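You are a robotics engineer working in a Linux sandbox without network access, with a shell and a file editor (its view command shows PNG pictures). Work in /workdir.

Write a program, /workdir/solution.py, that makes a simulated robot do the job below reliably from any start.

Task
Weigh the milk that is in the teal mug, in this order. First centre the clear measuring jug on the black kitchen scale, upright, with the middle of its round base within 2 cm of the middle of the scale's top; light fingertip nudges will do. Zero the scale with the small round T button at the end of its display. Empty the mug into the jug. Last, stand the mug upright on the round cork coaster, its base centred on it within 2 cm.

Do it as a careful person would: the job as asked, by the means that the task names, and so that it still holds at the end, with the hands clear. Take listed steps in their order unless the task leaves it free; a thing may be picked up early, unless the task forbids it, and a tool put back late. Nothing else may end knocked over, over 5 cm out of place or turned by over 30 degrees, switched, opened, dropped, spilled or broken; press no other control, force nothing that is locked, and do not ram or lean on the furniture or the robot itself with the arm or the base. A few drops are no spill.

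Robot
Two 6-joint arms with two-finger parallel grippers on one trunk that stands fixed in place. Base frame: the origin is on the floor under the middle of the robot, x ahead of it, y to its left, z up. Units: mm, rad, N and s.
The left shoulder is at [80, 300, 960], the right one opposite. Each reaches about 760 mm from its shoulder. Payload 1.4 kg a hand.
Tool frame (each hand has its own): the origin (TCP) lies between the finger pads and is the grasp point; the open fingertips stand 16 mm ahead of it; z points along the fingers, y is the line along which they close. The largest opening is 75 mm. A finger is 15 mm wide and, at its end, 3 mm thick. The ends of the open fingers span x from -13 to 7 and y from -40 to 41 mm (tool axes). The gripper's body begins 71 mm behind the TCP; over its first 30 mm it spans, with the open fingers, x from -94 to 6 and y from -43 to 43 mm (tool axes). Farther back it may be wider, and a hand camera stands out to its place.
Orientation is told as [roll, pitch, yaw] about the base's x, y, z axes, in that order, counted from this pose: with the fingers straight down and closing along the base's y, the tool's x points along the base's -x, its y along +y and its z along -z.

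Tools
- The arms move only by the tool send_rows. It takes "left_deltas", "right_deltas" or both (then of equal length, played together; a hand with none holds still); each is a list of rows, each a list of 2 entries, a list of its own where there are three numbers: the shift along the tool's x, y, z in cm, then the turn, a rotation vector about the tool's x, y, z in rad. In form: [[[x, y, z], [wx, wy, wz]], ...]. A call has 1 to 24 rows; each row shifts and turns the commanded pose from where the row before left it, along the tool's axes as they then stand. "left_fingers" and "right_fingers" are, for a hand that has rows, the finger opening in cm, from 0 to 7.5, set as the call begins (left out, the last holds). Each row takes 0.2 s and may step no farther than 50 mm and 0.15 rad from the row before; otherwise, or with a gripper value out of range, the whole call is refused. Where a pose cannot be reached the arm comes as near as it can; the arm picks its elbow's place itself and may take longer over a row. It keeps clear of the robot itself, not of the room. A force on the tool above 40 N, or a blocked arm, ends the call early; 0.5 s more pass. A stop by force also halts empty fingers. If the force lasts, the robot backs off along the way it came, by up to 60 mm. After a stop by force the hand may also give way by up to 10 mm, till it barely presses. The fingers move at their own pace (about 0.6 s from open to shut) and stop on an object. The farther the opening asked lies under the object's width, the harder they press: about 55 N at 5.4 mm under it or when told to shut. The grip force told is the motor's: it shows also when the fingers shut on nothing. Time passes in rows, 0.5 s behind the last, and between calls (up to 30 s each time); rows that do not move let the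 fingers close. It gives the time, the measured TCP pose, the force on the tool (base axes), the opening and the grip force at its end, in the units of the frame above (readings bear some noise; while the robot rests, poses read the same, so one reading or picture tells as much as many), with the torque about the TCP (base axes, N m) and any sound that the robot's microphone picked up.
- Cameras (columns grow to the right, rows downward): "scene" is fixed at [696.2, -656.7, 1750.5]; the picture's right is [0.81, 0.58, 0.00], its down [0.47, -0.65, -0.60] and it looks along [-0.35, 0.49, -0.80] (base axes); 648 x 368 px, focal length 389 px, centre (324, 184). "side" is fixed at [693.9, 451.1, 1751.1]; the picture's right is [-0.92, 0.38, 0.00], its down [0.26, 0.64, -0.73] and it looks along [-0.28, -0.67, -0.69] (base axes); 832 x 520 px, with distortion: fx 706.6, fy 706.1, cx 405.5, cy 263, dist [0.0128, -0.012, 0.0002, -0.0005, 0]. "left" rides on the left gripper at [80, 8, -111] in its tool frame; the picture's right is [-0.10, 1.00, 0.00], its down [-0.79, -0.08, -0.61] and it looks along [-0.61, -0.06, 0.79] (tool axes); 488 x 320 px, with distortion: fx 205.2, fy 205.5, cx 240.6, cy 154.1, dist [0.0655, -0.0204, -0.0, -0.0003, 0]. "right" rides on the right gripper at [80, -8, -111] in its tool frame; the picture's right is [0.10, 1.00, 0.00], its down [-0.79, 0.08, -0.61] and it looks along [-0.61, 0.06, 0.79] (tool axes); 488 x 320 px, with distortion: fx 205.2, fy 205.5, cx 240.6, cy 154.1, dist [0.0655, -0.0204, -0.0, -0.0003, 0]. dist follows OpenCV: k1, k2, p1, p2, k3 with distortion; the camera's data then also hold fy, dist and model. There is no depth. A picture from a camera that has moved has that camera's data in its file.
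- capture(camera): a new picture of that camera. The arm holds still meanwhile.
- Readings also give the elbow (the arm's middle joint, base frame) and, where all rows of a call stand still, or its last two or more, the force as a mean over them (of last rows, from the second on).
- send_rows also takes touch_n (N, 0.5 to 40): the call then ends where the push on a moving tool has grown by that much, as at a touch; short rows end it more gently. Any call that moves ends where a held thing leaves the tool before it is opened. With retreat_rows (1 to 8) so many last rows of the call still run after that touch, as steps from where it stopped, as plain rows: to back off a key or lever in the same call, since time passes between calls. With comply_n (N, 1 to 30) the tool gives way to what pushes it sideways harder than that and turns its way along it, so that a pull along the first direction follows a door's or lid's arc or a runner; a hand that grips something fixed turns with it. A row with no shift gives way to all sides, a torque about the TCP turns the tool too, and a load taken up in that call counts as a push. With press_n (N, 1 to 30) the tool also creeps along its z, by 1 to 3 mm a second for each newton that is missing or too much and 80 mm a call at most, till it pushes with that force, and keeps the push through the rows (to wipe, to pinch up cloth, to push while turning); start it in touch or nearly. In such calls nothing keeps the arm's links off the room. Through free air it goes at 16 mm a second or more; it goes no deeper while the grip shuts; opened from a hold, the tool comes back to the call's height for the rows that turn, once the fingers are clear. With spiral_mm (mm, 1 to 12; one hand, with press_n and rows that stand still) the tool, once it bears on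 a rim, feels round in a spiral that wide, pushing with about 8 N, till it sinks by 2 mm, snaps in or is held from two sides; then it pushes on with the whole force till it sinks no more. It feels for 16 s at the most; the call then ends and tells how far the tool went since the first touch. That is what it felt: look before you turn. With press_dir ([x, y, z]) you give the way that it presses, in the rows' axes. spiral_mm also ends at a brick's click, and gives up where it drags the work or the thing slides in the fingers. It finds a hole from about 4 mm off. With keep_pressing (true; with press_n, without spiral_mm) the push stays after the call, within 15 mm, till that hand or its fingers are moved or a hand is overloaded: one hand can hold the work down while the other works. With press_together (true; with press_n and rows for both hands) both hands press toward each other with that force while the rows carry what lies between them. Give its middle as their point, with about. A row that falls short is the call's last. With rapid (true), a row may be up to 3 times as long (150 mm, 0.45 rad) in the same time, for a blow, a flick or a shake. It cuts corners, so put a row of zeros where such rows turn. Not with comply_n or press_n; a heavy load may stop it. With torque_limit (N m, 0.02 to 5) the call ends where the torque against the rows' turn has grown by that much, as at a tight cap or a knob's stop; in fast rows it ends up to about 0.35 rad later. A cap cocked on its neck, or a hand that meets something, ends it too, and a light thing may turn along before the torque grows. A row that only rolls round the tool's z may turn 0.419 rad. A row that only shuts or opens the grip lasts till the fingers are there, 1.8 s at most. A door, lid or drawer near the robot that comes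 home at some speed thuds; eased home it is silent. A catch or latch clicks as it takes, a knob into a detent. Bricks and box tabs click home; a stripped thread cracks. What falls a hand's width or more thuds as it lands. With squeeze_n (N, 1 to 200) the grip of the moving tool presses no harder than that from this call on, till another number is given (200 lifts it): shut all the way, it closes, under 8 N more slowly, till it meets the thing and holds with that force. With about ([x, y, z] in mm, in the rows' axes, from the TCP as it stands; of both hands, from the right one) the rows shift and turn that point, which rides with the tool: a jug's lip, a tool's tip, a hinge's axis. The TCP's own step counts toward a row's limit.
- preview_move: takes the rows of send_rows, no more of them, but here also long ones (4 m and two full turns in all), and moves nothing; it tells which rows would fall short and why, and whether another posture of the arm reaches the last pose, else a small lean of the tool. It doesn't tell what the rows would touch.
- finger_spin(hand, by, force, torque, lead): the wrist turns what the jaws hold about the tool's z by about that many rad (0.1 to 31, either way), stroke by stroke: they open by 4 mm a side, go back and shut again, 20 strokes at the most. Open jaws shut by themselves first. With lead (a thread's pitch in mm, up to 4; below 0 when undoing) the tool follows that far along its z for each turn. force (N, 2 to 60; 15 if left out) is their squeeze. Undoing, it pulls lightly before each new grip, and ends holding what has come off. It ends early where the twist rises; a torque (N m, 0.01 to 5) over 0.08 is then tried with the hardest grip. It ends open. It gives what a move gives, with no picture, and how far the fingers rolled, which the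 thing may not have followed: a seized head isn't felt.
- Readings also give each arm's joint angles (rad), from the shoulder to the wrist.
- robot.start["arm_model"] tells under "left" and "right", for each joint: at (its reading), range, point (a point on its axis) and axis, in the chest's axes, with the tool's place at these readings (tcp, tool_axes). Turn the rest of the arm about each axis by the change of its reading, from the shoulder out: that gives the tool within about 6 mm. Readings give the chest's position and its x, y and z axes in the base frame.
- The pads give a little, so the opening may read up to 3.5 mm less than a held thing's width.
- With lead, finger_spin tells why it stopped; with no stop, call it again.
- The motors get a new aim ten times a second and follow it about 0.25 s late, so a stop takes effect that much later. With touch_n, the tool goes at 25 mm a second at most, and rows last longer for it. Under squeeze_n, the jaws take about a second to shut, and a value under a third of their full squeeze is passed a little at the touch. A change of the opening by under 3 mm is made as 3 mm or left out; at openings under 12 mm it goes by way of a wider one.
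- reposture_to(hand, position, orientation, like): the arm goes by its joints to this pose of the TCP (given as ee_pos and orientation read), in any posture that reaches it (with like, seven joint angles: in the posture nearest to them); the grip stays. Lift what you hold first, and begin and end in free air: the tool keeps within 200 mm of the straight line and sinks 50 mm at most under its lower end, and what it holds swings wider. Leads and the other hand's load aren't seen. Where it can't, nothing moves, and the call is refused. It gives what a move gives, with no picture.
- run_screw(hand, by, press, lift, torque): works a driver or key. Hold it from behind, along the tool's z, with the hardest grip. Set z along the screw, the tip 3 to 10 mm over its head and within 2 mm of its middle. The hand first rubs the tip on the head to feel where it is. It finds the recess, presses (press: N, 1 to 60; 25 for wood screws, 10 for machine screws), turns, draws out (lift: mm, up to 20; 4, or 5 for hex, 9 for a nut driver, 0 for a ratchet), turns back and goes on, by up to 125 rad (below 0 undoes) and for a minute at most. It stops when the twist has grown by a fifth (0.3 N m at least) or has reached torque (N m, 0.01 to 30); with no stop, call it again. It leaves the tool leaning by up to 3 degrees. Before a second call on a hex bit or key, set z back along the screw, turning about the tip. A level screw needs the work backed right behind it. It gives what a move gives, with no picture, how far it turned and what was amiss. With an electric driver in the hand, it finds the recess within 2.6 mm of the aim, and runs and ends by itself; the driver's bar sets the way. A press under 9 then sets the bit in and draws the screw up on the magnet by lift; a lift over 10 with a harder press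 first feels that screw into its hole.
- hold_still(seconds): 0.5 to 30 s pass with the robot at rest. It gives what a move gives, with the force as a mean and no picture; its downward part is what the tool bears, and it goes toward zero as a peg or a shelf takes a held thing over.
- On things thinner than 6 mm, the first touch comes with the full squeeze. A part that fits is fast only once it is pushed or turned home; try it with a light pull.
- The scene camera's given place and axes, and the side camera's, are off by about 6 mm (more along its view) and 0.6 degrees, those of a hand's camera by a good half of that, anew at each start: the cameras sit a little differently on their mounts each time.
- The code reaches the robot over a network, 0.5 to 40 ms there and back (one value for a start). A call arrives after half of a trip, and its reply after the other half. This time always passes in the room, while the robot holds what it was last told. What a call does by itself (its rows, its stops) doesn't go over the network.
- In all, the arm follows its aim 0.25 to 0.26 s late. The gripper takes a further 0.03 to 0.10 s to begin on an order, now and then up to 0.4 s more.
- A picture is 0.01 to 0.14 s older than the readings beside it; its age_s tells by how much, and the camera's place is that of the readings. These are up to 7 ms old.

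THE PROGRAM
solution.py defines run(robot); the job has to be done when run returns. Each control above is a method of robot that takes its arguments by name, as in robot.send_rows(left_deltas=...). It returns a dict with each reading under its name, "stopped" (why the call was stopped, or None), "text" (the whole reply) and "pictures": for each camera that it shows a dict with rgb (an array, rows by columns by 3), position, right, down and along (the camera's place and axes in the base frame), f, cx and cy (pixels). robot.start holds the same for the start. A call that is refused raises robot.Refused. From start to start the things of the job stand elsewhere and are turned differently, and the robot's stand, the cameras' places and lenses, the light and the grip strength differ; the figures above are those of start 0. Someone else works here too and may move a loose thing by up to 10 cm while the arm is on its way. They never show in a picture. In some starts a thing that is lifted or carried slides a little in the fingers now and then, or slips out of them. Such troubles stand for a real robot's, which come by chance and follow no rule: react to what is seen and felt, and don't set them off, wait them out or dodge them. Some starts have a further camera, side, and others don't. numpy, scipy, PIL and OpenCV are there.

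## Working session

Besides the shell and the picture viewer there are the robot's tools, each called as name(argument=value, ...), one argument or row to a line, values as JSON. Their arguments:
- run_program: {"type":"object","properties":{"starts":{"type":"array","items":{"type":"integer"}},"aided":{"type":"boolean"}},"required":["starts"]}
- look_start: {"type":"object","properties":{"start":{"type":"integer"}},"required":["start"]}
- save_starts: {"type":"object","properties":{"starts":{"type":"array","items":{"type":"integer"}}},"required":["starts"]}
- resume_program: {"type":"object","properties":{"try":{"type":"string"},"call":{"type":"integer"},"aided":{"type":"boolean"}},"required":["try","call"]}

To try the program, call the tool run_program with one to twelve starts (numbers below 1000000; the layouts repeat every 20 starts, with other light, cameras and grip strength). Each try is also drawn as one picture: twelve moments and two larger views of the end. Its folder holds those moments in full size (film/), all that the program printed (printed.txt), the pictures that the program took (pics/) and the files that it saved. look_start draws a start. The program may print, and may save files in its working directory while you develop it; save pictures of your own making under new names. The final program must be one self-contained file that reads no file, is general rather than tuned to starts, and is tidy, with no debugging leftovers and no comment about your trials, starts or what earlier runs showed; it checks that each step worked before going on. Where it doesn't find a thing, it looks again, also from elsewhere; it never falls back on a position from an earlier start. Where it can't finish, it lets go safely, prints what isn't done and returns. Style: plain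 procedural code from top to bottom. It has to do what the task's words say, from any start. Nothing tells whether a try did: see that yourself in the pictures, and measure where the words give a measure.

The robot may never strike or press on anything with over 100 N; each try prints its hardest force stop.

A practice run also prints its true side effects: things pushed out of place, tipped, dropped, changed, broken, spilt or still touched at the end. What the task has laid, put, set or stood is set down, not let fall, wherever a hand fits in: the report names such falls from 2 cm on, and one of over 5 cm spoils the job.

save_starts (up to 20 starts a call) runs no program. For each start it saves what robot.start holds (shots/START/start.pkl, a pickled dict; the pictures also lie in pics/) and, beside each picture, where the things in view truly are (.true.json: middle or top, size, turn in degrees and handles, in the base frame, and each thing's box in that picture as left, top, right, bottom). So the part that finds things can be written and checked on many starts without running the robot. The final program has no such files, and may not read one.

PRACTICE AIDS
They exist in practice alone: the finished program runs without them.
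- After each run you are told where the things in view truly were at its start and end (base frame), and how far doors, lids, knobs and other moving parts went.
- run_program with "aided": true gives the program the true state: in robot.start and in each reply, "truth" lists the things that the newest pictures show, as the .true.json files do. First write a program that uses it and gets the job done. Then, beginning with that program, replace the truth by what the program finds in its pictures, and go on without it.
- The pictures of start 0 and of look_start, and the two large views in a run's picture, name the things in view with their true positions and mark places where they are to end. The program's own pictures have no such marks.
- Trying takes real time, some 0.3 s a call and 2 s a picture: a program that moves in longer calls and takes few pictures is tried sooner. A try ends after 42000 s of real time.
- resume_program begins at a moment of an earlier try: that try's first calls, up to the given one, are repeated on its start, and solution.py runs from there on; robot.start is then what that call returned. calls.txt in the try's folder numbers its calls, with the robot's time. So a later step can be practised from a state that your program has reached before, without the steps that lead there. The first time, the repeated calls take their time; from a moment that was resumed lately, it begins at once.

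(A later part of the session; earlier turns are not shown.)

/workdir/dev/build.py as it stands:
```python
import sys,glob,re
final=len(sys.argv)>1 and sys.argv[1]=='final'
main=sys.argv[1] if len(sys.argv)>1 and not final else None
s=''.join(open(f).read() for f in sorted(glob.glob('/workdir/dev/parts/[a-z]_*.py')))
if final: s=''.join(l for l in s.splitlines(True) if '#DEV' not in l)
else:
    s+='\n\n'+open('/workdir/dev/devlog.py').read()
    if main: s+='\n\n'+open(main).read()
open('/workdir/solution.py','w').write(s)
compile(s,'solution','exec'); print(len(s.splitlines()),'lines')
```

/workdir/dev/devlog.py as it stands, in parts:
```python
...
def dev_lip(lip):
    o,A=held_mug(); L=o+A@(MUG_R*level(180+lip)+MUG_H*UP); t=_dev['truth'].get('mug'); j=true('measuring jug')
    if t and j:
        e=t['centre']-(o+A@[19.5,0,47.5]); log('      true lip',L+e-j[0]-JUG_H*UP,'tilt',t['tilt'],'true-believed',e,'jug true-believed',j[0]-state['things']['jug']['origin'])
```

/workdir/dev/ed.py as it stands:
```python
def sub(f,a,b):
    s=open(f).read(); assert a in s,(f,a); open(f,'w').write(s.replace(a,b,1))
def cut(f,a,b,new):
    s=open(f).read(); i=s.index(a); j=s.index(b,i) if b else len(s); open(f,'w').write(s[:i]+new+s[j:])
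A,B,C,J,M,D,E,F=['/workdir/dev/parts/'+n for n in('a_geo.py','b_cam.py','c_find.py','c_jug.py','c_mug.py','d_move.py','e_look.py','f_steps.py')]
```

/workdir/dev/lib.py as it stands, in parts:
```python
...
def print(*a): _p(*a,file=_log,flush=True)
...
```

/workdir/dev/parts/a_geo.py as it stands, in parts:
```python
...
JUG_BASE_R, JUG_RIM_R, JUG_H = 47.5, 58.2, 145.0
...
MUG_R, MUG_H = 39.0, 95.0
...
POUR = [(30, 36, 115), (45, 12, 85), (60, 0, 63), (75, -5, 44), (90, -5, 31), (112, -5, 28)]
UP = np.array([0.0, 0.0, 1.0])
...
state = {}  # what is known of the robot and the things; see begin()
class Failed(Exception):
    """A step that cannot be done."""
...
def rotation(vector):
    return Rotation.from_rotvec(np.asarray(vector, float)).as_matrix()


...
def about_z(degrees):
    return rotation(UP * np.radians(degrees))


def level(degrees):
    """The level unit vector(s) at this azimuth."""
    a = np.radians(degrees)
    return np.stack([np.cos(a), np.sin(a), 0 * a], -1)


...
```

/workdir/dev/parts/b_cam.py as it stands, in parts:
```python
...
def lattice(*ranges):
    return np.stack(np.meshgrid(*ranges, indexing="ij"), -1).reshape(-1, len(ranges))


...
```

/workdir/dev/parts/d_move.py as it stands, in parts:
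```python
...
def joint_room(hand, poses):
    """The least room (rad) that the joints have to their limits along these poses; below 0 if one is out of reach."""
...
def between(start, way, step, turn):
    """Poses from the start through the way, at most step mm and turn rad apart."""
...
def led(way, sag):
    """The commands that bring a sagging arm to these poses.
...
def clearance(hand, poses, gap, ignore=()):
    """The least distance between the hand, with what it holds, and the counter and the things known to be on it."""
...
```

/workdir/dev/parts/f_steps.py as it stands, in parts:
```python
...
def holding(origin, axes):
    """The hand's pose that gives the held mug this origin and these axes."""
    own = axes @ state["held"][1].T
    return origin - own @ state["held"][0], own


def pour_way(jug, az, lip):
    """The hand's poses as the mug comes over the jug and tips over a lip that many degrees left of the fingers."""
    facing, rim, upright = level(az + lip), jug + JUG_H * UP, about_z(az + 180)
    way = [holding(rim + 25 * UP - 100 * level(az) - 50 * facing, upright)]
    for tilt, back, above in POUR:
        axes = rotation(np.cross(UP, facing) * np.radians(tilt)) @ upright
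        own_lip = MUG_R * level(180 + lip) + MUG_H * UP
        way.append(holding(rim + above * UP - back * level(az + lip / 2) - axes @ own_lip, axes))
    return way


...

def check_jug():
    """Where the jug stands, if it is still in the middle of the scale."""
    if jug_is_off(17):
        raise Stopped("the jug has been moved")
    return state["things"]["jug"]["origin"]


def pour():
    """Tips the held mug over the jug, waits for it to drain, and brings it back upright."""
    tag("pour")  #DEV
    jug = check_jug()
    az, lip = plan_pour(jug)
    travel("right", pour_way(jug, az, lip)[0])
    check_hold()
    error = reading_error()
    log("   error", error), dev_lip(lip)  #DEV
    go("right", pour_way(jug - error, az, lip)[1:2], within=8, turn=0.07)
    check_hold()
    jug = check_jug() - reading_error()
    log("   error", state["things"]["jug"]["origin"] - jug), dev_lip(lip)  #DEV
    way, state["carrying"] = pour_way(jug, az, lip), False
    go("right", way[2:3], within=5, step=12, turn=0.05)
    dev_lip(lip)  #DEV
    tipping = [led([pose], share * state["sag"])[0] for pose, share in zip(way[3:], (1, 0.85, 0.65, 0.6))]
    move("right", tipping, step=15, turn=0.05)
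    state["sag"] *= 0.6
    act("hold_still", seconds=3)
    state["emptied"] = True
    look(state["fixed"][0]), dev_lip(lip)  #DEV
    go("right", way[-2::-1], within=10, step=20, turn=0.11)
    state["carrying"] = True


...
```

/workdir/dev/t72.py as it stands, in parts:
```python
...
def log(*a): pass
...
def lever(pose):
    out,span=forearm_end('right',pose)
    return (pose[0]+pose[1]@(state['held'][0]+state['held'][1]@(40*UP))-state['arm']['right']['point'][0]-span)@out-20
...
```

```bash
cd /workdir/dev && cat > /tmp/e.py <<'E'
from ed import *
cut(F,'def pour_way(','def check_jug','''def pour_way(jug, az, lip, ahead):
    """The hand's poses as the mug comes over the jug and tips over a lip that many degrees left of the fingers.

    While it is full it tips by some degrees more ahead, which eases the load on the wrist.
    """
    rim, upright = jug + JUG_H * UP, about_z(az + 180)
    way = [holding(rim + 25 * UP - 100 * level(az) - 50 * level(az + lip), upright)]
    for tilt, back, above in POUR:
        side = lip - ahead * np.clip((90 - tilt) / 45, 0, 1)
        axes = rotation(np.cross(UP, level(az + side)) * np.radians(tilt)) @ upright
        own_lip = MUG_R * level(180 + side) + MUG_H * UP
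        way.append(holding(rim + above * UP - back * level(az + side / 2) - axes @ own_lip, axes))
    return way


def pour_room(way, sag):
    """How clear of the things, and how clear of the joints' limits, the hand stays there and back."""
    poses = between(way[0], way, 50, 0.3)
    clear = clearance("right", poses, 10)
    return clear, joint_room("right", led(poses, sag) + led(poses[::-1], 0.55 * sag)) if clear > 3 else -1


def plan_pour(jug):
    """The way of pouring that leaves the joints the most room, with as much in hand for the sag as can be had."""
    for share in (1.25, 0.8, 0.3):
        options, sag = [], share * state["sag"]
        for az, lip in lattice(np.arange(-10, 71, 10), [75, 90, 105]):
            clear, room = pour_room(pour_way(jug, az, lip, 0), sag)
            if room > 0.03:
                merit = min(room, 0.2) + min(clear, 25) / 100 - abs(lip - 85) / 300 - abs(az - 35) / 1000
                options.append((merit, az, lip, clear))
        if options:
            _, az, lip, needed = max(options)
            for ahead in (35, 25, 15, 0):
                clear, room = pour_room(pour_way(jug, az, lip, ahead), 1.2 * sag)
                if ahead == 0 or (clear > min(needed, 20) - 2 and room > 0.08):
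                    log("   pour", share, az, lip, ahead, clear, room)  #DEV
                    return az, lip, ahead
    raise Failed("the jug is out of reach for pouring")


''')
s=open(F).read()
s=s.replace('az, lip = plan_pour(jug)','plan = plan_pour(jug)').replace('pour_way(jug, az, lip)[0]','pour_way(jug, *plan)[0]').replace('pour_way(jug - error, az, lip)','pour_way(jug - error, *plan)').replace('= pour_way(jug, az, lip), False','= pour_way(jug, *plan), False').replace('dev_lip(lip)','dev_lip(plan[1])')
open(F,'w').write(s)
E
PYTHONPATH=. python /tmp/e.py; python - <<'E'
s=open('t72.py').read()
i=s.index("        o=[]\n"); 
s=s[:i]+'''        plan=plan_pour(th['jug']['origin']); o=[]
        for ah in (0,plan[2],35):
            way=pour_way(th['jug']['origin'],plan[0],plan[1],ah); c,r=pour_room(way,1.5*state['sag'])
            o+=['|',ah,int(c),round(float(r),2),[int(lever(p)) for p in way[:5]]]
        print(s,sc[:2],hp,*plan[:2],*o,flush=True)
'''
open('t72.py','w').write(s)
E
python build.py; OMP_NUM_THREADS=1 python t72.py
```

```text
1514 lines
span err -0.3773465513945098 0.33091248623577485
0 [500. -50.] 30 60 90 | 0 22 0.17 [127, 232, 265, 285, 296] | 25 23 0.17 [127, 206, 226, 257, 284] | 35 22 -1.0 [127, 190, 200, 236, 275]
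0 [500. -50.] 18 60 90 | 0 22 0.22 [138, 230, 262, 282, 294] | 35 22 0.22 [138, 201, 222, 259, 291] | 35 22 0.22 [138, 201, 222, 259, 291]
3 [ 550. -100.] 30 50 90 | 0 22 0.14 [146, 240, 269, 286, 295] | 25 20 0.14 [146, 211, 226, 253, 280] | 35 19 -1.0 [146, 195, 198, 231, 271]
3 [ 550. -100.] 18 60 90 | 0 22 0.24 [108, 209, 243, 266, 279] | 25 23 0.24 [108, 193, 229, 265, 287] | 35 22 0.07 [108, 182, 213, 256, 287]
5 [ 500. -150.] 30 50 90 | 0 22 0.18 [107, 225, 262, 284, 296] | 35 19 0.18 [107, 186, 201, 237, 277] | 35 19 0.18 [107, 186, 201, 237, 277]
5 [ 500. -150.] 18 50 90 | 0 22 0.23 [113, 219, 255, 277, 290] | 35 19 0.23 [113, 193, 220, 259, 291] | 35 19 0.23 [113, 193, 220, 259, 291]
6 [650.   0.] 30 40 105 | 0 14 0.21 [221, 274, 288, 295, 295] | 0 14 0.21 [221, 274, 288, 295, 295] | 35 14 -1.0 [221, 229, 221, 249, 280]
6 [650.   0.] 18 50 90 | 0 22 0.16 [210, 264, 284, 296, 302] | 0 22 0.16 [210, 264, 284, 296, 302] | 35 19 -1.0 [210, 227, 226, 253, 286]
7 [600. -50.] 30 50 90 | 0 22 0.11 [172, 248, 272, 286, 293] | 0 22 0.11 [172, 248, 272, 286, 293] | 35 19 -1.0 [172, 199, 196, 226, 266]
7 [600. -50.] 18 60 90 | 0 22 0.24 [144, 227, 257, 277, 288] | 15 22 0.24 [144, 218, 250, 276, 292] | 35 22 -1.0 [144, 198, 219, 258, 290]
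8 [500.   0.] 30 70 90 | 0 22 0.22 [111, 221, 257, 281, 294] | 15 22 0.22 [111, 209, 243, 272, 292] | 35 23 -1.0 [111, 183, 201, 243, 282]
8 [500.   0.] 18 70 90 | 0 22 0.26 [121, 217, 250, 271, 284] | 35 23 0.26 [121, 189, 216, 257, 289] | 35 23 0.26 [121, 189, 216, 257, 289]
18 [550. -50.] 30 60 90 | 0 22 0.19 [129, 229, 263, 284, 296] | 15 22 0.19 [129, 216, 246, 273, 292] | 35 22 -1.0 [129, 189, 201, 240, 279]
18 [550. -50.] 18 60 90 | 0 22 0.23 [141, 228, 259, 279, 291] | 35 22 0.21 [141, 199, 220, 259, 291] | 35 22 0.21 [141, 199, 220, 259, 291]
```

```bash
cd /workdir && awk 'NR>1{printf "%.2f ", $2-p} {p=$2}' runs/035_start107/calls.txt | cut -c1-2000 | awk '{for(i=NF-41;i<=NF;i++) printf "%s ",$i; print ""}'; tail -3 runs/031_start107/calls.txt;  awk 'NR>1{printf "%.1f ", $2-p} {p=$2}' runs/032_start107/calls.txt | awk '{for(i=NF-30;i<=NF;i++) printf "%s ",$i; print ""}'; grep -v "shot\|hold\|error\|fixed\|see " runs/026_start107/log.txt | sed -n '/## pour call 1[5-9]/,$p;/## pour call 2/,$p' | grep -A32 "pour 1" | head -50 | sed 's/array//g; s/  */ /g' | cut -c1-130
```

```text
1.10 2.70 0.90 0.90 0.80 0.90 0.70 0.90 1.20 0.80 0.90 0.70 1.00 0.70 0.90 1.20 0.80 0.90 0.80 0.90 0.80 0.90 0.70 1.50 0.80 0.90 0.70 0.90 0.70 1.00 0.70 0.90 0.70 0.90 0.80 1.40 0.80 0.90 0.70 0.90 0.70 1.50 
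119 122.3 s capture
120 122.3 s capture
121 123.5 s send_rows
0.7 0.7 0.8 0.7 0.8 0.7 0.7 0.8 0.7 0.9 0.7 0.7 0.8 0.7 0.7 0.8 0.7 0.8 0.7 0.7 0.8 0.7 0.7 0.8 0.7 0.8 0.7 0.7 0.8 1.1 0.9 
 pour 1.25 [ 26.6 30. 105. ]
 travel 0 40
 187 200.9 r [ 493.9 -291.6 1044.4] e [ -39.6 -139.8 -177.9] [ 0.5 4.7 -29.3] F [-2.9, 0.1, -9.4] g 9.7 57.4
 189 201.8 r [ 495.1 -291.1 1062.9] e [ -38.4 -139.3 -159.4] [ 0.4 5. -29.3] F [-2.3, -1.8, -9.2] g 9.7 56.9
 191 202.8 r [ 496.3 -278. 1087.8] e [ -37.2 -126.2 -134.5] [ 0.6 4.6 -26.3] F [-4.1, 0.3, -8.6] g 9.7 57.4
 193 203.9 r [ 497.8 -262.9 1107.8] e [ -35.7 -111.1 -114.5] [ 0.4 4.5 -22.9] F [-3.3, -0.9, -5.2] g 9.7 57.2
 195 204.9 r [ 500.8 -248.3 1125.1] e [-32.7 -96.5 -97.2] [ -0.1 5.2 -19.9] F [-7.4, -0.2, -11.2] g 9.7 57.1
 197 205.9 r [ 505.8 -232.6 1143.1] e [-27.7 -80.8 -79.2] [ -0.2 5.3 -16.6] F [-2.1, -0.9, -5.1] g 9.7 56.5
 199 206.9 r [ 508. -217. 1161.4] e [-25.5 -65.2 -60.9] [ -0.7 5.5 -13.3] F [-6.0, -0.9, -9.9] g 9.7 57.5
 201 207.8 r [ 512.1 -201.5 1178.9] e [-21.4 -49.7 -43.4] [ -1.1 6. -10.1] F [-6.1, -1.0, -10.5] g 9.7 56.7
 203 208.9 r [ 516.4 -185.9 1198.1] e [-17.1 -34.1 -24.2] [-1.1 6.1 -7. ] F [1.3, -0.2, -2.0] g 9.7 57.9
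 205 210.1 r [ 520.3 -170.1 1217.2] e [-13.2 -18.3 -5.1] [-1.5 6.2 -3.7] F [1.7, -0.1, -3.5] g 9.7 57.0
 207 211.1 r [ 523.3 -156. 1234. ] e [-10.2 -4.2 11.7] [-2.1 6.6 -0.7] F [-8.3, -2.3, -13.5] g 9.7 56.9
 209 212.5 r [ 524.2 -155.9 1183.7] e [ -9.3 -4.1 -38.6] [-2.5 8.3 -0.7] F [7.0, 1.2, 3.2] g 9.7 57.4
 miss [-9.5 -2.1 -2.2] [-6.7 1.2 4. ] sag [ 6.8 0.3 13. 0.1 -30.8 -1. ]
 210 213.2 r [ 515.8 -158. 1182.4] e [ -8. -4.6 -37.6] [-2.2 8. -0.6] F [8.7, 2.7, 3.8] g 9.7 56.7
 miss [-1.1 0. -0.9] [-0.6 1.5 -0.8] sag [ -2.1 -1.6 11.9 -6.7 -29.6 3. ]
 true lip [-61.6 -53.1 117. ] tilt 6 true-believed [ 3.3 -4.2 -18. ] jug true-believed [-11.4 -7.7 -14.4]
 215 217.8 r [ 569.3 -151.6 1199.7] e [-18.1 -2.4 -39. ] [ 0.8 11. 0.5] F [1.0, -0.1, -0.3] g 9.7 56.4
 217 218.6 r [ 578.4 -149.3 1200.7] e [ -9. -0.1 -38. ] [-2. 8.5 0.6] F [1.5, -0.3, -0.5] g 9.7 56.8
 miss [ 5.4 -1.7 -2.7] [ 3.5 -0.6 -5.3] sag [ -2.1 -1.6 11.9 -6.7 -29.6 3. ]
 true lip [ -6.4 -32.8 116.6] tilt 31 true-believed [ 5.6 -4. -19.4] jug true-believed [-10.4 -8.4 -14.3]
 223 224.9 r [ 582.2 -125. 1160.3] e [ -2.1 4. -57.5] [-3.4 10.1 0.8] F [8.3, 2.2, -0.9] g 9.7 57.2
 miss [ 3.3 -5.3 16.2] [ 7.3 -7.7 -6.5] sag [ -2.1 -1.6 11.9 -6.7 -29.6 3. ]
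 224 225.9 r [ 584.5 -127.8 1169.3] e [ -1.8 7.6 -64.8] [-4.2 10.5 1.3] F [-4.5, -3.5, -9.3] g 9.7 56.4
 miss [ 1. -2.5 7.2] [ 2.4 -2.1 -1.2] sag [ -1.6 -2.2 20.4 0.7 -37.3 -3.5]
 225 226.7 r [ 585.9 -130.8 1180.5] e [ -1.1 7.5 -60.7] [-4. 10. 0.9] F [-1.3, 0.0, -6.3] g 9.7 57.1
 miss [-0.4 0.5 -4. ] [0.2 2.1 1.5] sag [ -1.1 -4. 25.5 3.1 -39.3 -4.7]
 true lip [ 1. -9. 85.4] tilt 45 true-believed [ 8.4 -0.9 -22. ] jug true-believed [-10.4 -8.4 -14.3]
 226 232.0 r [ 574.5 -103.9 1180. ] e [ 8. 6.6 -22.8] [-1.8 5.5 0.6] F [-1.9, 0.4, 0.1] g 9.7 56.7
 true lip [11.7 9.6 45.7] tilt 111 true-believed [ 17.6 2.9 -15.8] jug true-believed [-10.4 -8.4 -14.3]
 229 240.3 r [ 496.2 -161.7 1194.9] e [ -5.9 0.2 -25.2] [-1.7 5.3 0.1] F [7.3, 2.7, 3.2] g 9.5 56.8
 miss [ -2. -0.5 -12. ] [-5.8 4.6 2.8] sag [ -0.7 -2.4 15.3 1.9 -23.6 -2.8]
```

```bash
cd /workdir/dev && ls && wc -l parts/* && cat build.py && cat ed.py && cat parts/f_steps.py
```

```text
__pycache__
build.py
devlog.py
ds.py
ed.py
final_v1.py
kin.py
lg.sh
lib.py
m1.py
m2.py
m3.py
m4.py
m5.py
m6.py
m7.py
offl.py
parts
parts_bak_0308
per.py
show.py
show2.py
t1.py
t10.py
t11.py
t12.py
t13.py
t14.py
t15.py
t16.py
t17.py
t18.py
t19.py
t2.py
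t20.py
t21.py
t22.py
t23.py
t24.py
t25.py
t26.py
t27.py
t28.py
t29.py
t3.py
t30.py
t31.py
t32.py
t33.py
t34.py
t35.py
t36.py
t37.py
t38.py
t39.py
t4.py
t40.py
t41.py
t42.py
t43.py
t44.py
t45.py
t46.py
t47.py
t48.py
t49.py
t5.py
t50.py
t51.py
t52.py
t53.py
t54.py
t55.py
t56.py
t57.py
t58.py
t59.py
t6.py
t60.py
t61.py
t62.py
t63.py
t64.py
t65.py
t66.py
t67.py
t68.py
t69.py
t7.py
t70.py
t71.py
t72.py
t8.py
t9.py
vis.py
   99 parts/a_geo.py
  140 parts/b_cam.py
  125 parts/c_find.py
   62 parts/c_jug.py
  113 parts/c_mug.py
  231 parts/d_move.py
  231 parts/e_look.py
  469 parts/f_steps.py
 1470 total
import sys,glob,re
final=len(sys.argv)>1 and sys.argv[1]=='final'
main=sys.argv[1] if len(sys.argv)>1 and not final else None
s=''.join(open(f).read() for f in sorted(glob.glob('/workdir/dev/parts/[a-z]_*.py')))
if final: s=''.join(l for l in s.splitlines(True) if '#DEV' not in l)
else:
    s+='\n\n'+open('/workdir/dev/devlog.py').read()
    if main: s+='\n\n'+open(main).read()
open('/workdir/solution.py','w').write(s)
compile(s,'solution','exec'); print(len(s.splitlines()),'lines')
def sub(f,a,b):
    s=open(f).read(); assert a in s,(f,a); open(f,'w').write(s.replace(a,b,1))
def cut(f,a,b,new):
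    s=open(f).read(); i=s.index(a); j=s.index(b,i) if b else len(s); open(f,'w').write(s[:i]+new+s[j:])
A,B,C,J,M,D,E,F=['/workdir/dev/parts/'+n for n in('a_geo.py','b_cam.py','c_find.py','c_jug.py','c_mug.py','d_move.py','e_look.py','f_steps.py')]


# ---------------------------------------------------------------- the steps

def rim_pinch(thing, radius, height, az, side, pitch, roll=0):
    """The hand's pose with one finger inside a rim and one outside, to the left (side 1) or right of its middle."""
    ahead = min(20, 10 / np.tan(np.radians(pitch)))
    point = radius * level(az + 90 * side) + ahead * level(az) + (height - 20) * UP
    return fingertip_pose(thing, point, az, pitch, roll)


def over_rim(pinch):
    """The pose above a rim pinch. The fingers lie a little flatter there, which saves reach."""
    place, axes = pinch
    flatter = rotation(np.radians(-6) * level(azimuth(axes[:, 2]) + 90)) @ axes
    return place + 47 * UP + (axes - flatter) @ TIP, flatter


def backed(pose, distance, rise):
    """The pose drawn back level from where its fingers point, and raised."""
    return shifted(pose, rise * UP - distance * level(azimuth(pose[1][:, 2])))


def leave_rim():
    """Takes the open fingers up out of a rim and back."""
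    above = over_rim(tool("right"))
    go("right", [above], within=8, step=20)
    move("right", [backed(above, 100, 0)])


def slide_jug(spot):
    """Pinches the jug's rim and slides it to the scale's middle, while the left hand's camera watches."""
    tag("slide jug")  #DEV
    yaw = jug_yaw(spot)
    scale = see_scale()
    jug = state["things"]["jug"]
    jug.update(origin=scale["origin"] + axes_of(scale) @ spot, tilt=scale["tilt"], yaw=yaw)
    options = []
    for rank, (az, side) in enumerate((az, side) for az in (45, 55, 35, 20, 5, -10) for side in (1, -1)):
        for pitch in (45, 38, 32, 27, 23, 19, 15, 11):
            pinch = rim_pinch(jug, JUG_RIM_R, JUG_H, az, side, pitch, -4 * side)
            if joint_room("right", [shifted(over_rim(pinch), 5 * UP), pinch]) > 0.06:
                apart = np.abs(wrap(az + 80 * side - yaw))
                options.append((min(apart, 195 - apart, 30) - rank + pitch / 5, az, pinch))
                break
    if not options:
        raise Failed("the jug is out of reach")
    _, az, pinch = max(options, key=lambda option: option[0])
    log("   jug yaw", yaw, "az", az, "pitch", np.degrees(np.arcsin(-pinch[1][2, 2])))  #DEV
    travel("right", backed(over_rim(pinch), 90, 3), 52)
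    go("right", [over_rim(pinch)])
    if np.linalg.norm(watch_jug(spot, 110) - spot) < 14:
        go("right", [pinch], step=15)
        if grip("right", 0, 25) > 1:
            spot = watch_jug(spot, 25)
            for lift in (3, 0, 0):
                shift = -about_z(scale["yaw"]) @ (spot * [1, 1, 0])
                if np.linalg.norm(shift) < 4:
                    break
                go("right", [shifted(tool("right"), shift + lift * UP)], step=9)
                spot = watch_jug((0, 0), 20 + np.linalg.norm(shift) / 2)
        grip("right", 45)
        leave_rim()
    else:
        move("right", [backed(tool("right"), 100, 0)])
    travel("right", scale_viewpoint("right", scale), 75)


def centre_jug():
    for allowed in (9, 10, 11, 13, 15):
        spot = watch_jug()
        if np.linalg.norm(spot[:2]) < allowed:
            return
        slide_jug(spot)
    raise Failed("the jug does not come to the middle of the scale")


def jug_is_off(allowed):
    return np.linalg.norm(watch_jug()[:2]) > allowed


def zero_scale():
    for aside in ((-3, 0), (-11, 0), (-3, -9), (-3, 9), (5, 0)):
        tag("tare")  #DEV
        scale = see_scale()
        button = about_z(scale["yaw"]) @ (BUTTON + [*aside, 0])
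        ways = ([fingertip_pose(scale, button + rise * UP, scale["yaw"] + az, pitch) for rise in (22, 0)]
                for pitch in (44, 38, 50) for az in (20, 5, 35, -10))
        way = first_possible("right", ways, 0, 4, ["scale", "left hand"])
        if way is None:
            raise Failed("the T button is out of reach")
        above, on = way
        travel("right", above, 0, within=4)
        state["heard"] = ""
        for push in (4, 12, 22, 36):
            if "click" not in state["heard"]:
                move("right", led([shifted(on, -7 * UP)], push * np.array([-0.2, 0, -0.52, 0, 0.66, 0])), step=7)
        move("right", [shifted(above, 15 * UP)], step=15)
        travel("right", scale_viewpoint("right", scale), 75)
        digits = digits_shown(watch_scale())
        log("   heard", state["heard"], digits)  #DEV
        if digits == 1 or (digits == 0 and "click" in state["heard"]):
            return
    raise Failed("the display does not go to zero")


def handle_grasp(mug, yaw, pitch):
    """The hand's pose with the mug's handle between the fingers, their tips close to its wall."""
    return fingertip_pose(mug, (MUG_R + 7) * level(yaw) + 44 * UP, yaw + 180, pitch)


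def plan_turn(mug):
    """The rim pinch and the angle by which the right hand can best turn the handle toward its shoulder."""
    need = wrap(bearing_of(mug) + 180 - mug["yaw"])
    sense, options = np.sign(need), []
    for side in (-1, 1):
        for pitch in (42, 35, 28):
            for first in sense * np.arange(-40, 11, 10):
                turns = sense * np.arange(0, min(abs(need) + 5, 41 - sense * first), 10)
                pinches = [rim_pinch(mug, MUG_R - 2.5, MUG_H, first + turn, side, pitch) for turn in turns]
                angle, room = 0, clearance("right", pinches[:1], 36, ["mug"])
                for turn, pinch in zip(turns, pinches):
                    if not possible("right", [shifted(pinch, 48 * UP), pinch], 36, 18, ["mug", "mug handle"]):
                        break
                    angle = turn
                if angle and room > 3:
                    merit = abs(angle) + pitch / 4 - abs(first + angle / 2) / 10 + 2.5 * min(room, 18)
                    options.append((merit, first, side, pitch, angle))
                    if room > 18:
                        break
    if not options:
        raise Failed("the mug cannot be turned so that its handle is within reach")
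    return max(options)[1:]


def see_mug(viewpoint):
    """The mug with its yaw, seen from the right hand."""
    expected = state["things"].get("mug", {}).get("yaw")
    mug = inspect("right", "mug", viewpoint)
    mug["yaw"] = mug_yaw(mug, expected)
    log("   mug yaw", mug["yaw"], "true", true("mug"))  #DEV
    return mug


def mug_viewpoint(mug, preferred=()):
    """A free pose before the mug, from a preferred direction or else from about the shoulder's."""
    mug, azimuths = dict(mug, tilt=np.eye(3)), [*preferred, *(bearing_of(mug) + np.array([0, -15, 15, -30]))]
    choices = ([fingertip_pose(mug, (MUG_H + 22) * UP - back * level(az), az, pitch)]
               for az in azimuths for back in (115, 95) for pitch in (42, 35, 50, 28))
    poses = first_possible("right", choices, 75, 15)
    return poses and poses[0]


def turn_mug(mug):
    """Pinches the mug's rim and turns it on the spot."""
    tag("turn mug")  #DEV
    az, side, pitch, angle = plan_turn(mug)
    log("   plan", az, side, pitch, angle)  #DEV
    before = mug
    mug = see_mug(lambda thing: mug_viewpoint(thing, (az, az / 2)))
    if np.linalg.norm((mug["origin"] - before["origin"])[:2]) > 30 or abs(wrap(mug["yaw"] - before["yaw"])) > 25:
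        return
    way = [rim_pinch(mug, MUG_R - 2.5, MUG_H, az + turn, side, pitch) for turn in np.linspace(0, angle, 9)]
    above = shifted(way[0], 45 * UP)
    go("right", [backed(above, 80, 5), above], fingers=36)
    go("right", [way[0]], step=15)
    if grip("right", 0, 25) > 1:
        move("right", [shifted(pose, 5 * UP) for pose in way[1:]], turn=0.07)
        mug["yaw"] += angle
    log("   turned", true("mug"))  #DEV
    grip("right", 36)
    leave_rim()


def take_mug():
    """Turns the mug till its handle is within reach, and lifts it by the handle."""
    for _ in range(8):
        if state["held"]:
            return
        tag("take mug")  #DEV
        mug = see_mug(mug_viewpoint)
        if state["dropped"] and mug["score"] < 0.55:
            raise Failed("the mug has slipped out of the fingers and fallen over")
        grasp = handle_grasp(mug, mug["yaw"], GRASP_PITCH)
        way = [backed(grasp, 70, 25), grasp, shifted(grasp, 60 * UP)]
        if not possible("right", way, 50, 12, ["mug", "mug handle", "counter"]):
            turn_mug(mug)
            continue
        yaw = mug["yaw"]
        mug = see_mug(lambda thing: backed(handle_grasp(dict(thing, tilt=np.eye(3)), yaw, GRASP_PITCH), 70, 25))
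        if abs(wrap(mug["yaw"] - yaw)) > 20:
            continue
        grasp = handle_grasp(mug, mug["yaw"], GRASP_PITCH)
        go("right", [backed(grasp, 45, 4)], fingers=50)
        go("right", [grasp], step=15)
        log("   at handle", true("mug"))  #DEV
        if 3 < grip("right", 0) < 25:
            state["held"] = (mug["origin"] - grasp[0]) @ grasp[1], grasp[1].T @ axes_of(mug)
            state["sag"], state["home"] = np.array([0.0, 0, 6, 0, -12, 0]), state["things"].pop("mug")
            state["holds"], state["carrying"] = [state["held"]], True
            go("right", [shifted(grasp, 40 * UP)], within=8)
            log("   lifted", true("mug"))  #DEV
        else:
            grip("right", 50)
            move("right", [backed(tool("right"), 70, 10)])
    raise Failed("the mug cannot be taken by its handle")


def holding(origin, axes):
    """The hand's pose that gives the held mug this origin and these axes."""
    own = axes @ state["held"][1].T
    return origin - own @ state["held"][0], own


def pour_way(jug, az, lip, ahead):
    """The hand's poses as the mug comes over the jug and tips over a lip that many degrees left of the fingers.

    While it is full it tips by some degrees more ahead, which eases the load on the wrist.
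    """
    rim, upright = jug + JUG_H * UP, about_z(az + 180)
    way = [holding(rim + 25 * UP - 100 * level(az) - 50 * level(az + lip), upright)]
    for tilt, back, above in POUR:
        side = lip - ahead * np.clip((90 - tilt) / 45, 0, 1)
        axes = rotation(np.cross(UP, level(az + side)) * np.radians(tilt)) @ upright
        own_lip = MUG_R * level(180 + side) + MUG_H * UP
        way.append(holding(rim + above * UP - back * level(az + side / 2) - axes @ own_lip, axes))
    return way


def pour_room(way, sag):
    """How clear of the things, and how clear of the joints' limits, the hand stays there and back."""
    poses = between(way[0], way, 50, 0.3)
    clear = clearance("right", poses, 10)
    return clear, joint_room("right", led(poses, sag) + led(poses[::-1], 0.55 * sag)) if clear > 3 else -1


def plan_pour(jug):
    """The way of pouring that leaves the joints the most room, with as much in hand for the sag as can be had."""
    for share in (1.25, 0.8, 0.3):
        options, sag = [], share * state["sag"]
        for az, lip in lattice(np.arange(-10, 71, 10), [75, 90, 105]):
            clear, room = pour_room(pour_way(jug, az, lip, 0), sag)
            if room > 0.03:
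                merit = min(room, 0.2) + min(clear, 25) / 100 - abs(lip - 85) / 300 - abs(az - 35) / 1000
                options.append((merit, az, lip, clear))
        if options:
            _, az, lip, needed = max(options)
            for ahead in (35, 25, 15, 0):
                clear, room = pour_room(pour_way(jug, az, lip, ahead), 1.2 * sag)
                if ahead == 0 or (clear > min(needed, 20) - 2 and room > 0.08):
                    log("   pour", share, az, lip, ahead, clear, room)  #DEV
                    return az, lip, ahead
    raise Failed("the jug is out of reach for pouring")


def check_jug():
    """Where the jug stands, if it is still in the middle of the scale."""
    if jug_is_off(17):
        raise Stopped("the jug has been moved")
    return state["things"]["jug"]["origin"]


def pour():
    """Tips the held mug over the jug, waits for it to drain, and brings it back upright."""
    tag("pour")  #DEV
    jug = check_jug()
    plan = plan_pour(jug)
    travel("right", pour_way(jug, *plan)[0])
    check_hold()
    error = reading_error()
    log("   error", error), dev_lip(plan[1])  #DEV
    go("right", pour_way(jug - error, *plan)[1:2], within=8, turn=0.07)
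    check_hold()
    jug = check_jug() - reading_error()
    log("   error", state["things"]["jug"]["origin"] - jug), dev_lip(plan[1])  #DEV
    way, state["carrying"] = pour_way(jug, *plan), False
    go("right", way[2:3], within=5, step=12, turn=0.05)
    dev_lip(plan[1])  #DEV
    tipping = [led([pose], share * state["sag"])[0] for pose, share in zip(way[3:], (1, 0.85, 0.65, 0.6))]
    move("right", tipping, step=15, turn=0.05)
    state["sag"] *= 0.6
    act("hold_still", seconds=3)
    state["emptied"] = True
    look(state["fixed"][0]), dev_lip(plan[1])  #DEV
    go("right", way[-2::-1], within=10, step=20, turn=0.11)
    state["carrying"] = True


def empty_mug():
    if not state["emptied"]:
        if jug_is_off(15):
            centre_jug()
            zero_scale()
        take_mug()
        pour()
    if digits_shown(watch_scale()) == 1:
        raise Failed("the scale shows no milk in the jug")


def upright(thing, az, rise):
    """The hand's pose that holds the mug over a thing, as upright as it can be with the hand nowhere below it."""
    for lean in np.radians(np.arange(0, 31, 3)):
        place, axes = holding(MUG_R * np.sin(lean) * UP, about_z(az + 180) @ rotation([0, -lean, 0]))
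        if (hand_points(10) @ axes.T + place)[:, 2].min() > 2:
            break
    return thing["origin"] + thing["tilt"] @ (place + rise * UP), thing["tilt"] @ axes


def standing_azimuth(thing):
    """A direction from which the hand can stand the mug on a thing."""
    for az in bearing_of(thing) + np.array([0, 15, -15, 30, -30, 45]):
        if possible("right", [upright(thing, az, rise) for rise in (50, COASTER_H)], 10, 12, ["counter"]):
            return az
    raise Failed("the place for the mug is out of reach")


def set_down(place):
    """Stands the mug on this place, lets go and draws back."""
    az, state["carrying"] = azimuth(tool("right")[1][:, 2]), False
    if np.linalg.norm(held_mug()[0] - place["origin"]) > 12:
        go("right", [upright(place, az, 18)], within=4, step=15)
    log("   over", true("mug"), true("coaster"))  #DEV
    on = upright(place, az, -2)
    move("right", led([shifted(on, -8 * UP)], state["sag"]) + [on], step=6)
    if np.linalg.norm(tool("right")[0] - on[0]) > 12:
        state["command"]["right"] = tool("right")
        move("right", [on], step=6)
    log("   on", true("mug"))  #DEV
    state["held"] = None
    state["things"]["mug"] = dict(place, yaw=az + 180)
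    grip("right", 50)
    move("right", [backed(on, 50, 6), backed(on, 80, 45)], step=20)
    log("   left", true("mug"))  #DEV


def put_back():
    """Stands the held mug where it was taken from."""
    home = state["home"]
    if np.linalg.norm((held_mug()[0] - home["origin"])[:2]) > 30:
        travel("right", upright(home, standing_azimuth(home), 40), step=20)
    set_down(home)


def coaster_viewpoint(coaster):
    """A pose from which the hand's camera sees the coaster beside the held mug."""
    coaster, az = dict(coaster, tilt=np.eye(3)), bearing_of(coaster)
    choices = ([fingertip_pose(coaster, 130 * UP - 95 * level(az) + aside * level(az + 90), az, pitch)]
               for aside in (105, -105, 75, -75, 0) for pitch in (50, 44))
    poses = first_possible("right", choices, 10, 25)
    return poses and poses[0]


def approach_coaster():
    """Brings the held mug before the coaster, and returns the place to stand it on.

    A wrist that droops shows as a lean of the coaster, and carries the mug too far. A coaster that
    looks farther off from close by tells of a hand that hangs lower than it reads.
    """
    for _ in range(3):
        coaster = inspect("right", "coaster", coaster_viewpoint, None)
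        az, top = standing_azimuth(coaster), coaster["origin"] + COASTER_H * UP
        travel("right", fingertip_pose(coaster, 104 * UP - 76 * level(az), az, 39), within=5)
        offset, votes = coaster_under([reframe(check_hold(), top, coaster["tilt"])])
        log("   coaster again", offset, votes)  #DEV
        sure = votes > 0.3 and np.linalg.norm(offset[:2]) < 25
        if sure:
            break
    (farther, aside, _), lean = sure * offset @ about_z(az), coaster["tilt"] @ UP @ level(az)
    return dict(coaster, origin=top + about_z(az) @ [5 + 250 * lean, aside, np.clip(farther, 0, 12)])


def stand_mug():
    """Stands the mug on the coaster, and moves it by what it is then seen to be off."""
    shift = None
    for allowed in (14, 15, 16, 17):
        take_mug()
        tag("stand")  #DEV
        check_hold()
        set_down(approach_coaster() if shift is None else dict(state["home"], origin=state["home"]["origin"] + shift))
        yaw = state["things"]["mug"]["yaw"]
        mug = inspect("right", "mug", lambda thing: mug_viewpoint(thing, [yaw - 180]))
        mug["yaw"] = yaw
        offset, votes = coaster_under(mug_views(mug))
        log("   coaster under", offset, votes, true("mug") and true("coaster")[0] - true("mug")[0])  #DEV
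        shift = offset * [1, 1, 0] if votes > 0.34 else None
        if shift is not None and np.linalg.norm(shift) < allowed:
            move("right", [backed(tool("right"), 50, 25)])
            return
    raise Failed("the mug does not come to the middle of the coaster")


def keep_jug_centred():
    if jug_is_off(16):
        centre_jug()


def let_go():
    """Frees the right hand: it stands the mug back where it still holds it, and else opens and lifts clear."""
    state["carrying"] = False
    if state["held"]:
        if grip("right", 0) > 3:
            see_hold(look("right"))
            put_back()
            state["command"]["right"] = tool("right")
            return
        yaw = azimuth(tool("right")[1][:, 2]) + 180
        state["things"]["mug"] = {"origin": held_mug()[0] * [1, 1, 0] + COUNTER * UP, "tilt": np.eye(3), "yaw": yaw}
        state["held"], state["dropped"], state["command"]["right"] = None, True, tool("right")
    grip("right", np.clip(gap_of("right"), 40, 75))
    leave_rim()


def carry_out(step):
    """Runs a step, and runs it anew where a move is stopped or the mug slips."""
    for attempt in range(6):
        try:
            if attempt:
                let_go()
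            return step()
        except Stopped as trouble:
            print(f"Trying again: {trouble}.")
    raise Failed("the arm keeps being stopped")


def raise_hands():
    """Brings hands that start low up above the counter's level, short of its edge."""
    for hand in HANDS:
        place, axes = tool(hand)
        if place[2] < COUNTER + 80:
            x = min(place[0], 310)
            move(hand, [(np.array([x, place[1], z]), axes) for z in (place[2], COUNTER + 110)])


def begin(robot):
    start = robot.start
    state.update(
        robot=robot, reading=dict(start), heard="",
        fixed=[camera for camera in ("side", "scene") if camera in start["pictures"]],
        arm={hand: arm_model(start, hand) for hand in HANDS},
        mount={hand: (np.zeros(3), 0) for hand in HANDS},  # each hand camera's shift on its mount, and how sure it is
        mismatch=np.zeros(3),  # from the left hand's readings to the right one's
        things={},
        held=None,  # the mug's origin and axes in the right hand's tool frame
        carrying=False, dropped=False, emptied=False)
    state["command"] = {hand: tool(hand) for hand in HANDS}
    dev_begin(robot)  #DEV


def survey():
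    raise_hands()
    for hand, name in (("left", "scale"), ("right", "mug"), ("right", "coaster")):
        locate(hand, name)


def run(robot):
    begin(robot)
    steps = [("find the things", survey), ("centre the jug on the scale", centre_jug), ("zero the scale", zero_scale),
             ("empty the mug into the jug", empty_mug), ("stand the mug on the coaster", stand_mug),
             ("check that the jug is still centred", keep_jug_centred)]
    try:
        while steps:
            carry_out(steps[0][1])
            del steps[0]
    except (Failed, robot.Refused) as trouble:
        print(f"Not done: {'; '.join(name for name, _ in steps)} ({trouble}).")
        try:
            let_go()
        except (Failed, robot.Refused) as trouble:
            print(f"The right hand stays where it is: {trouble}.")
```

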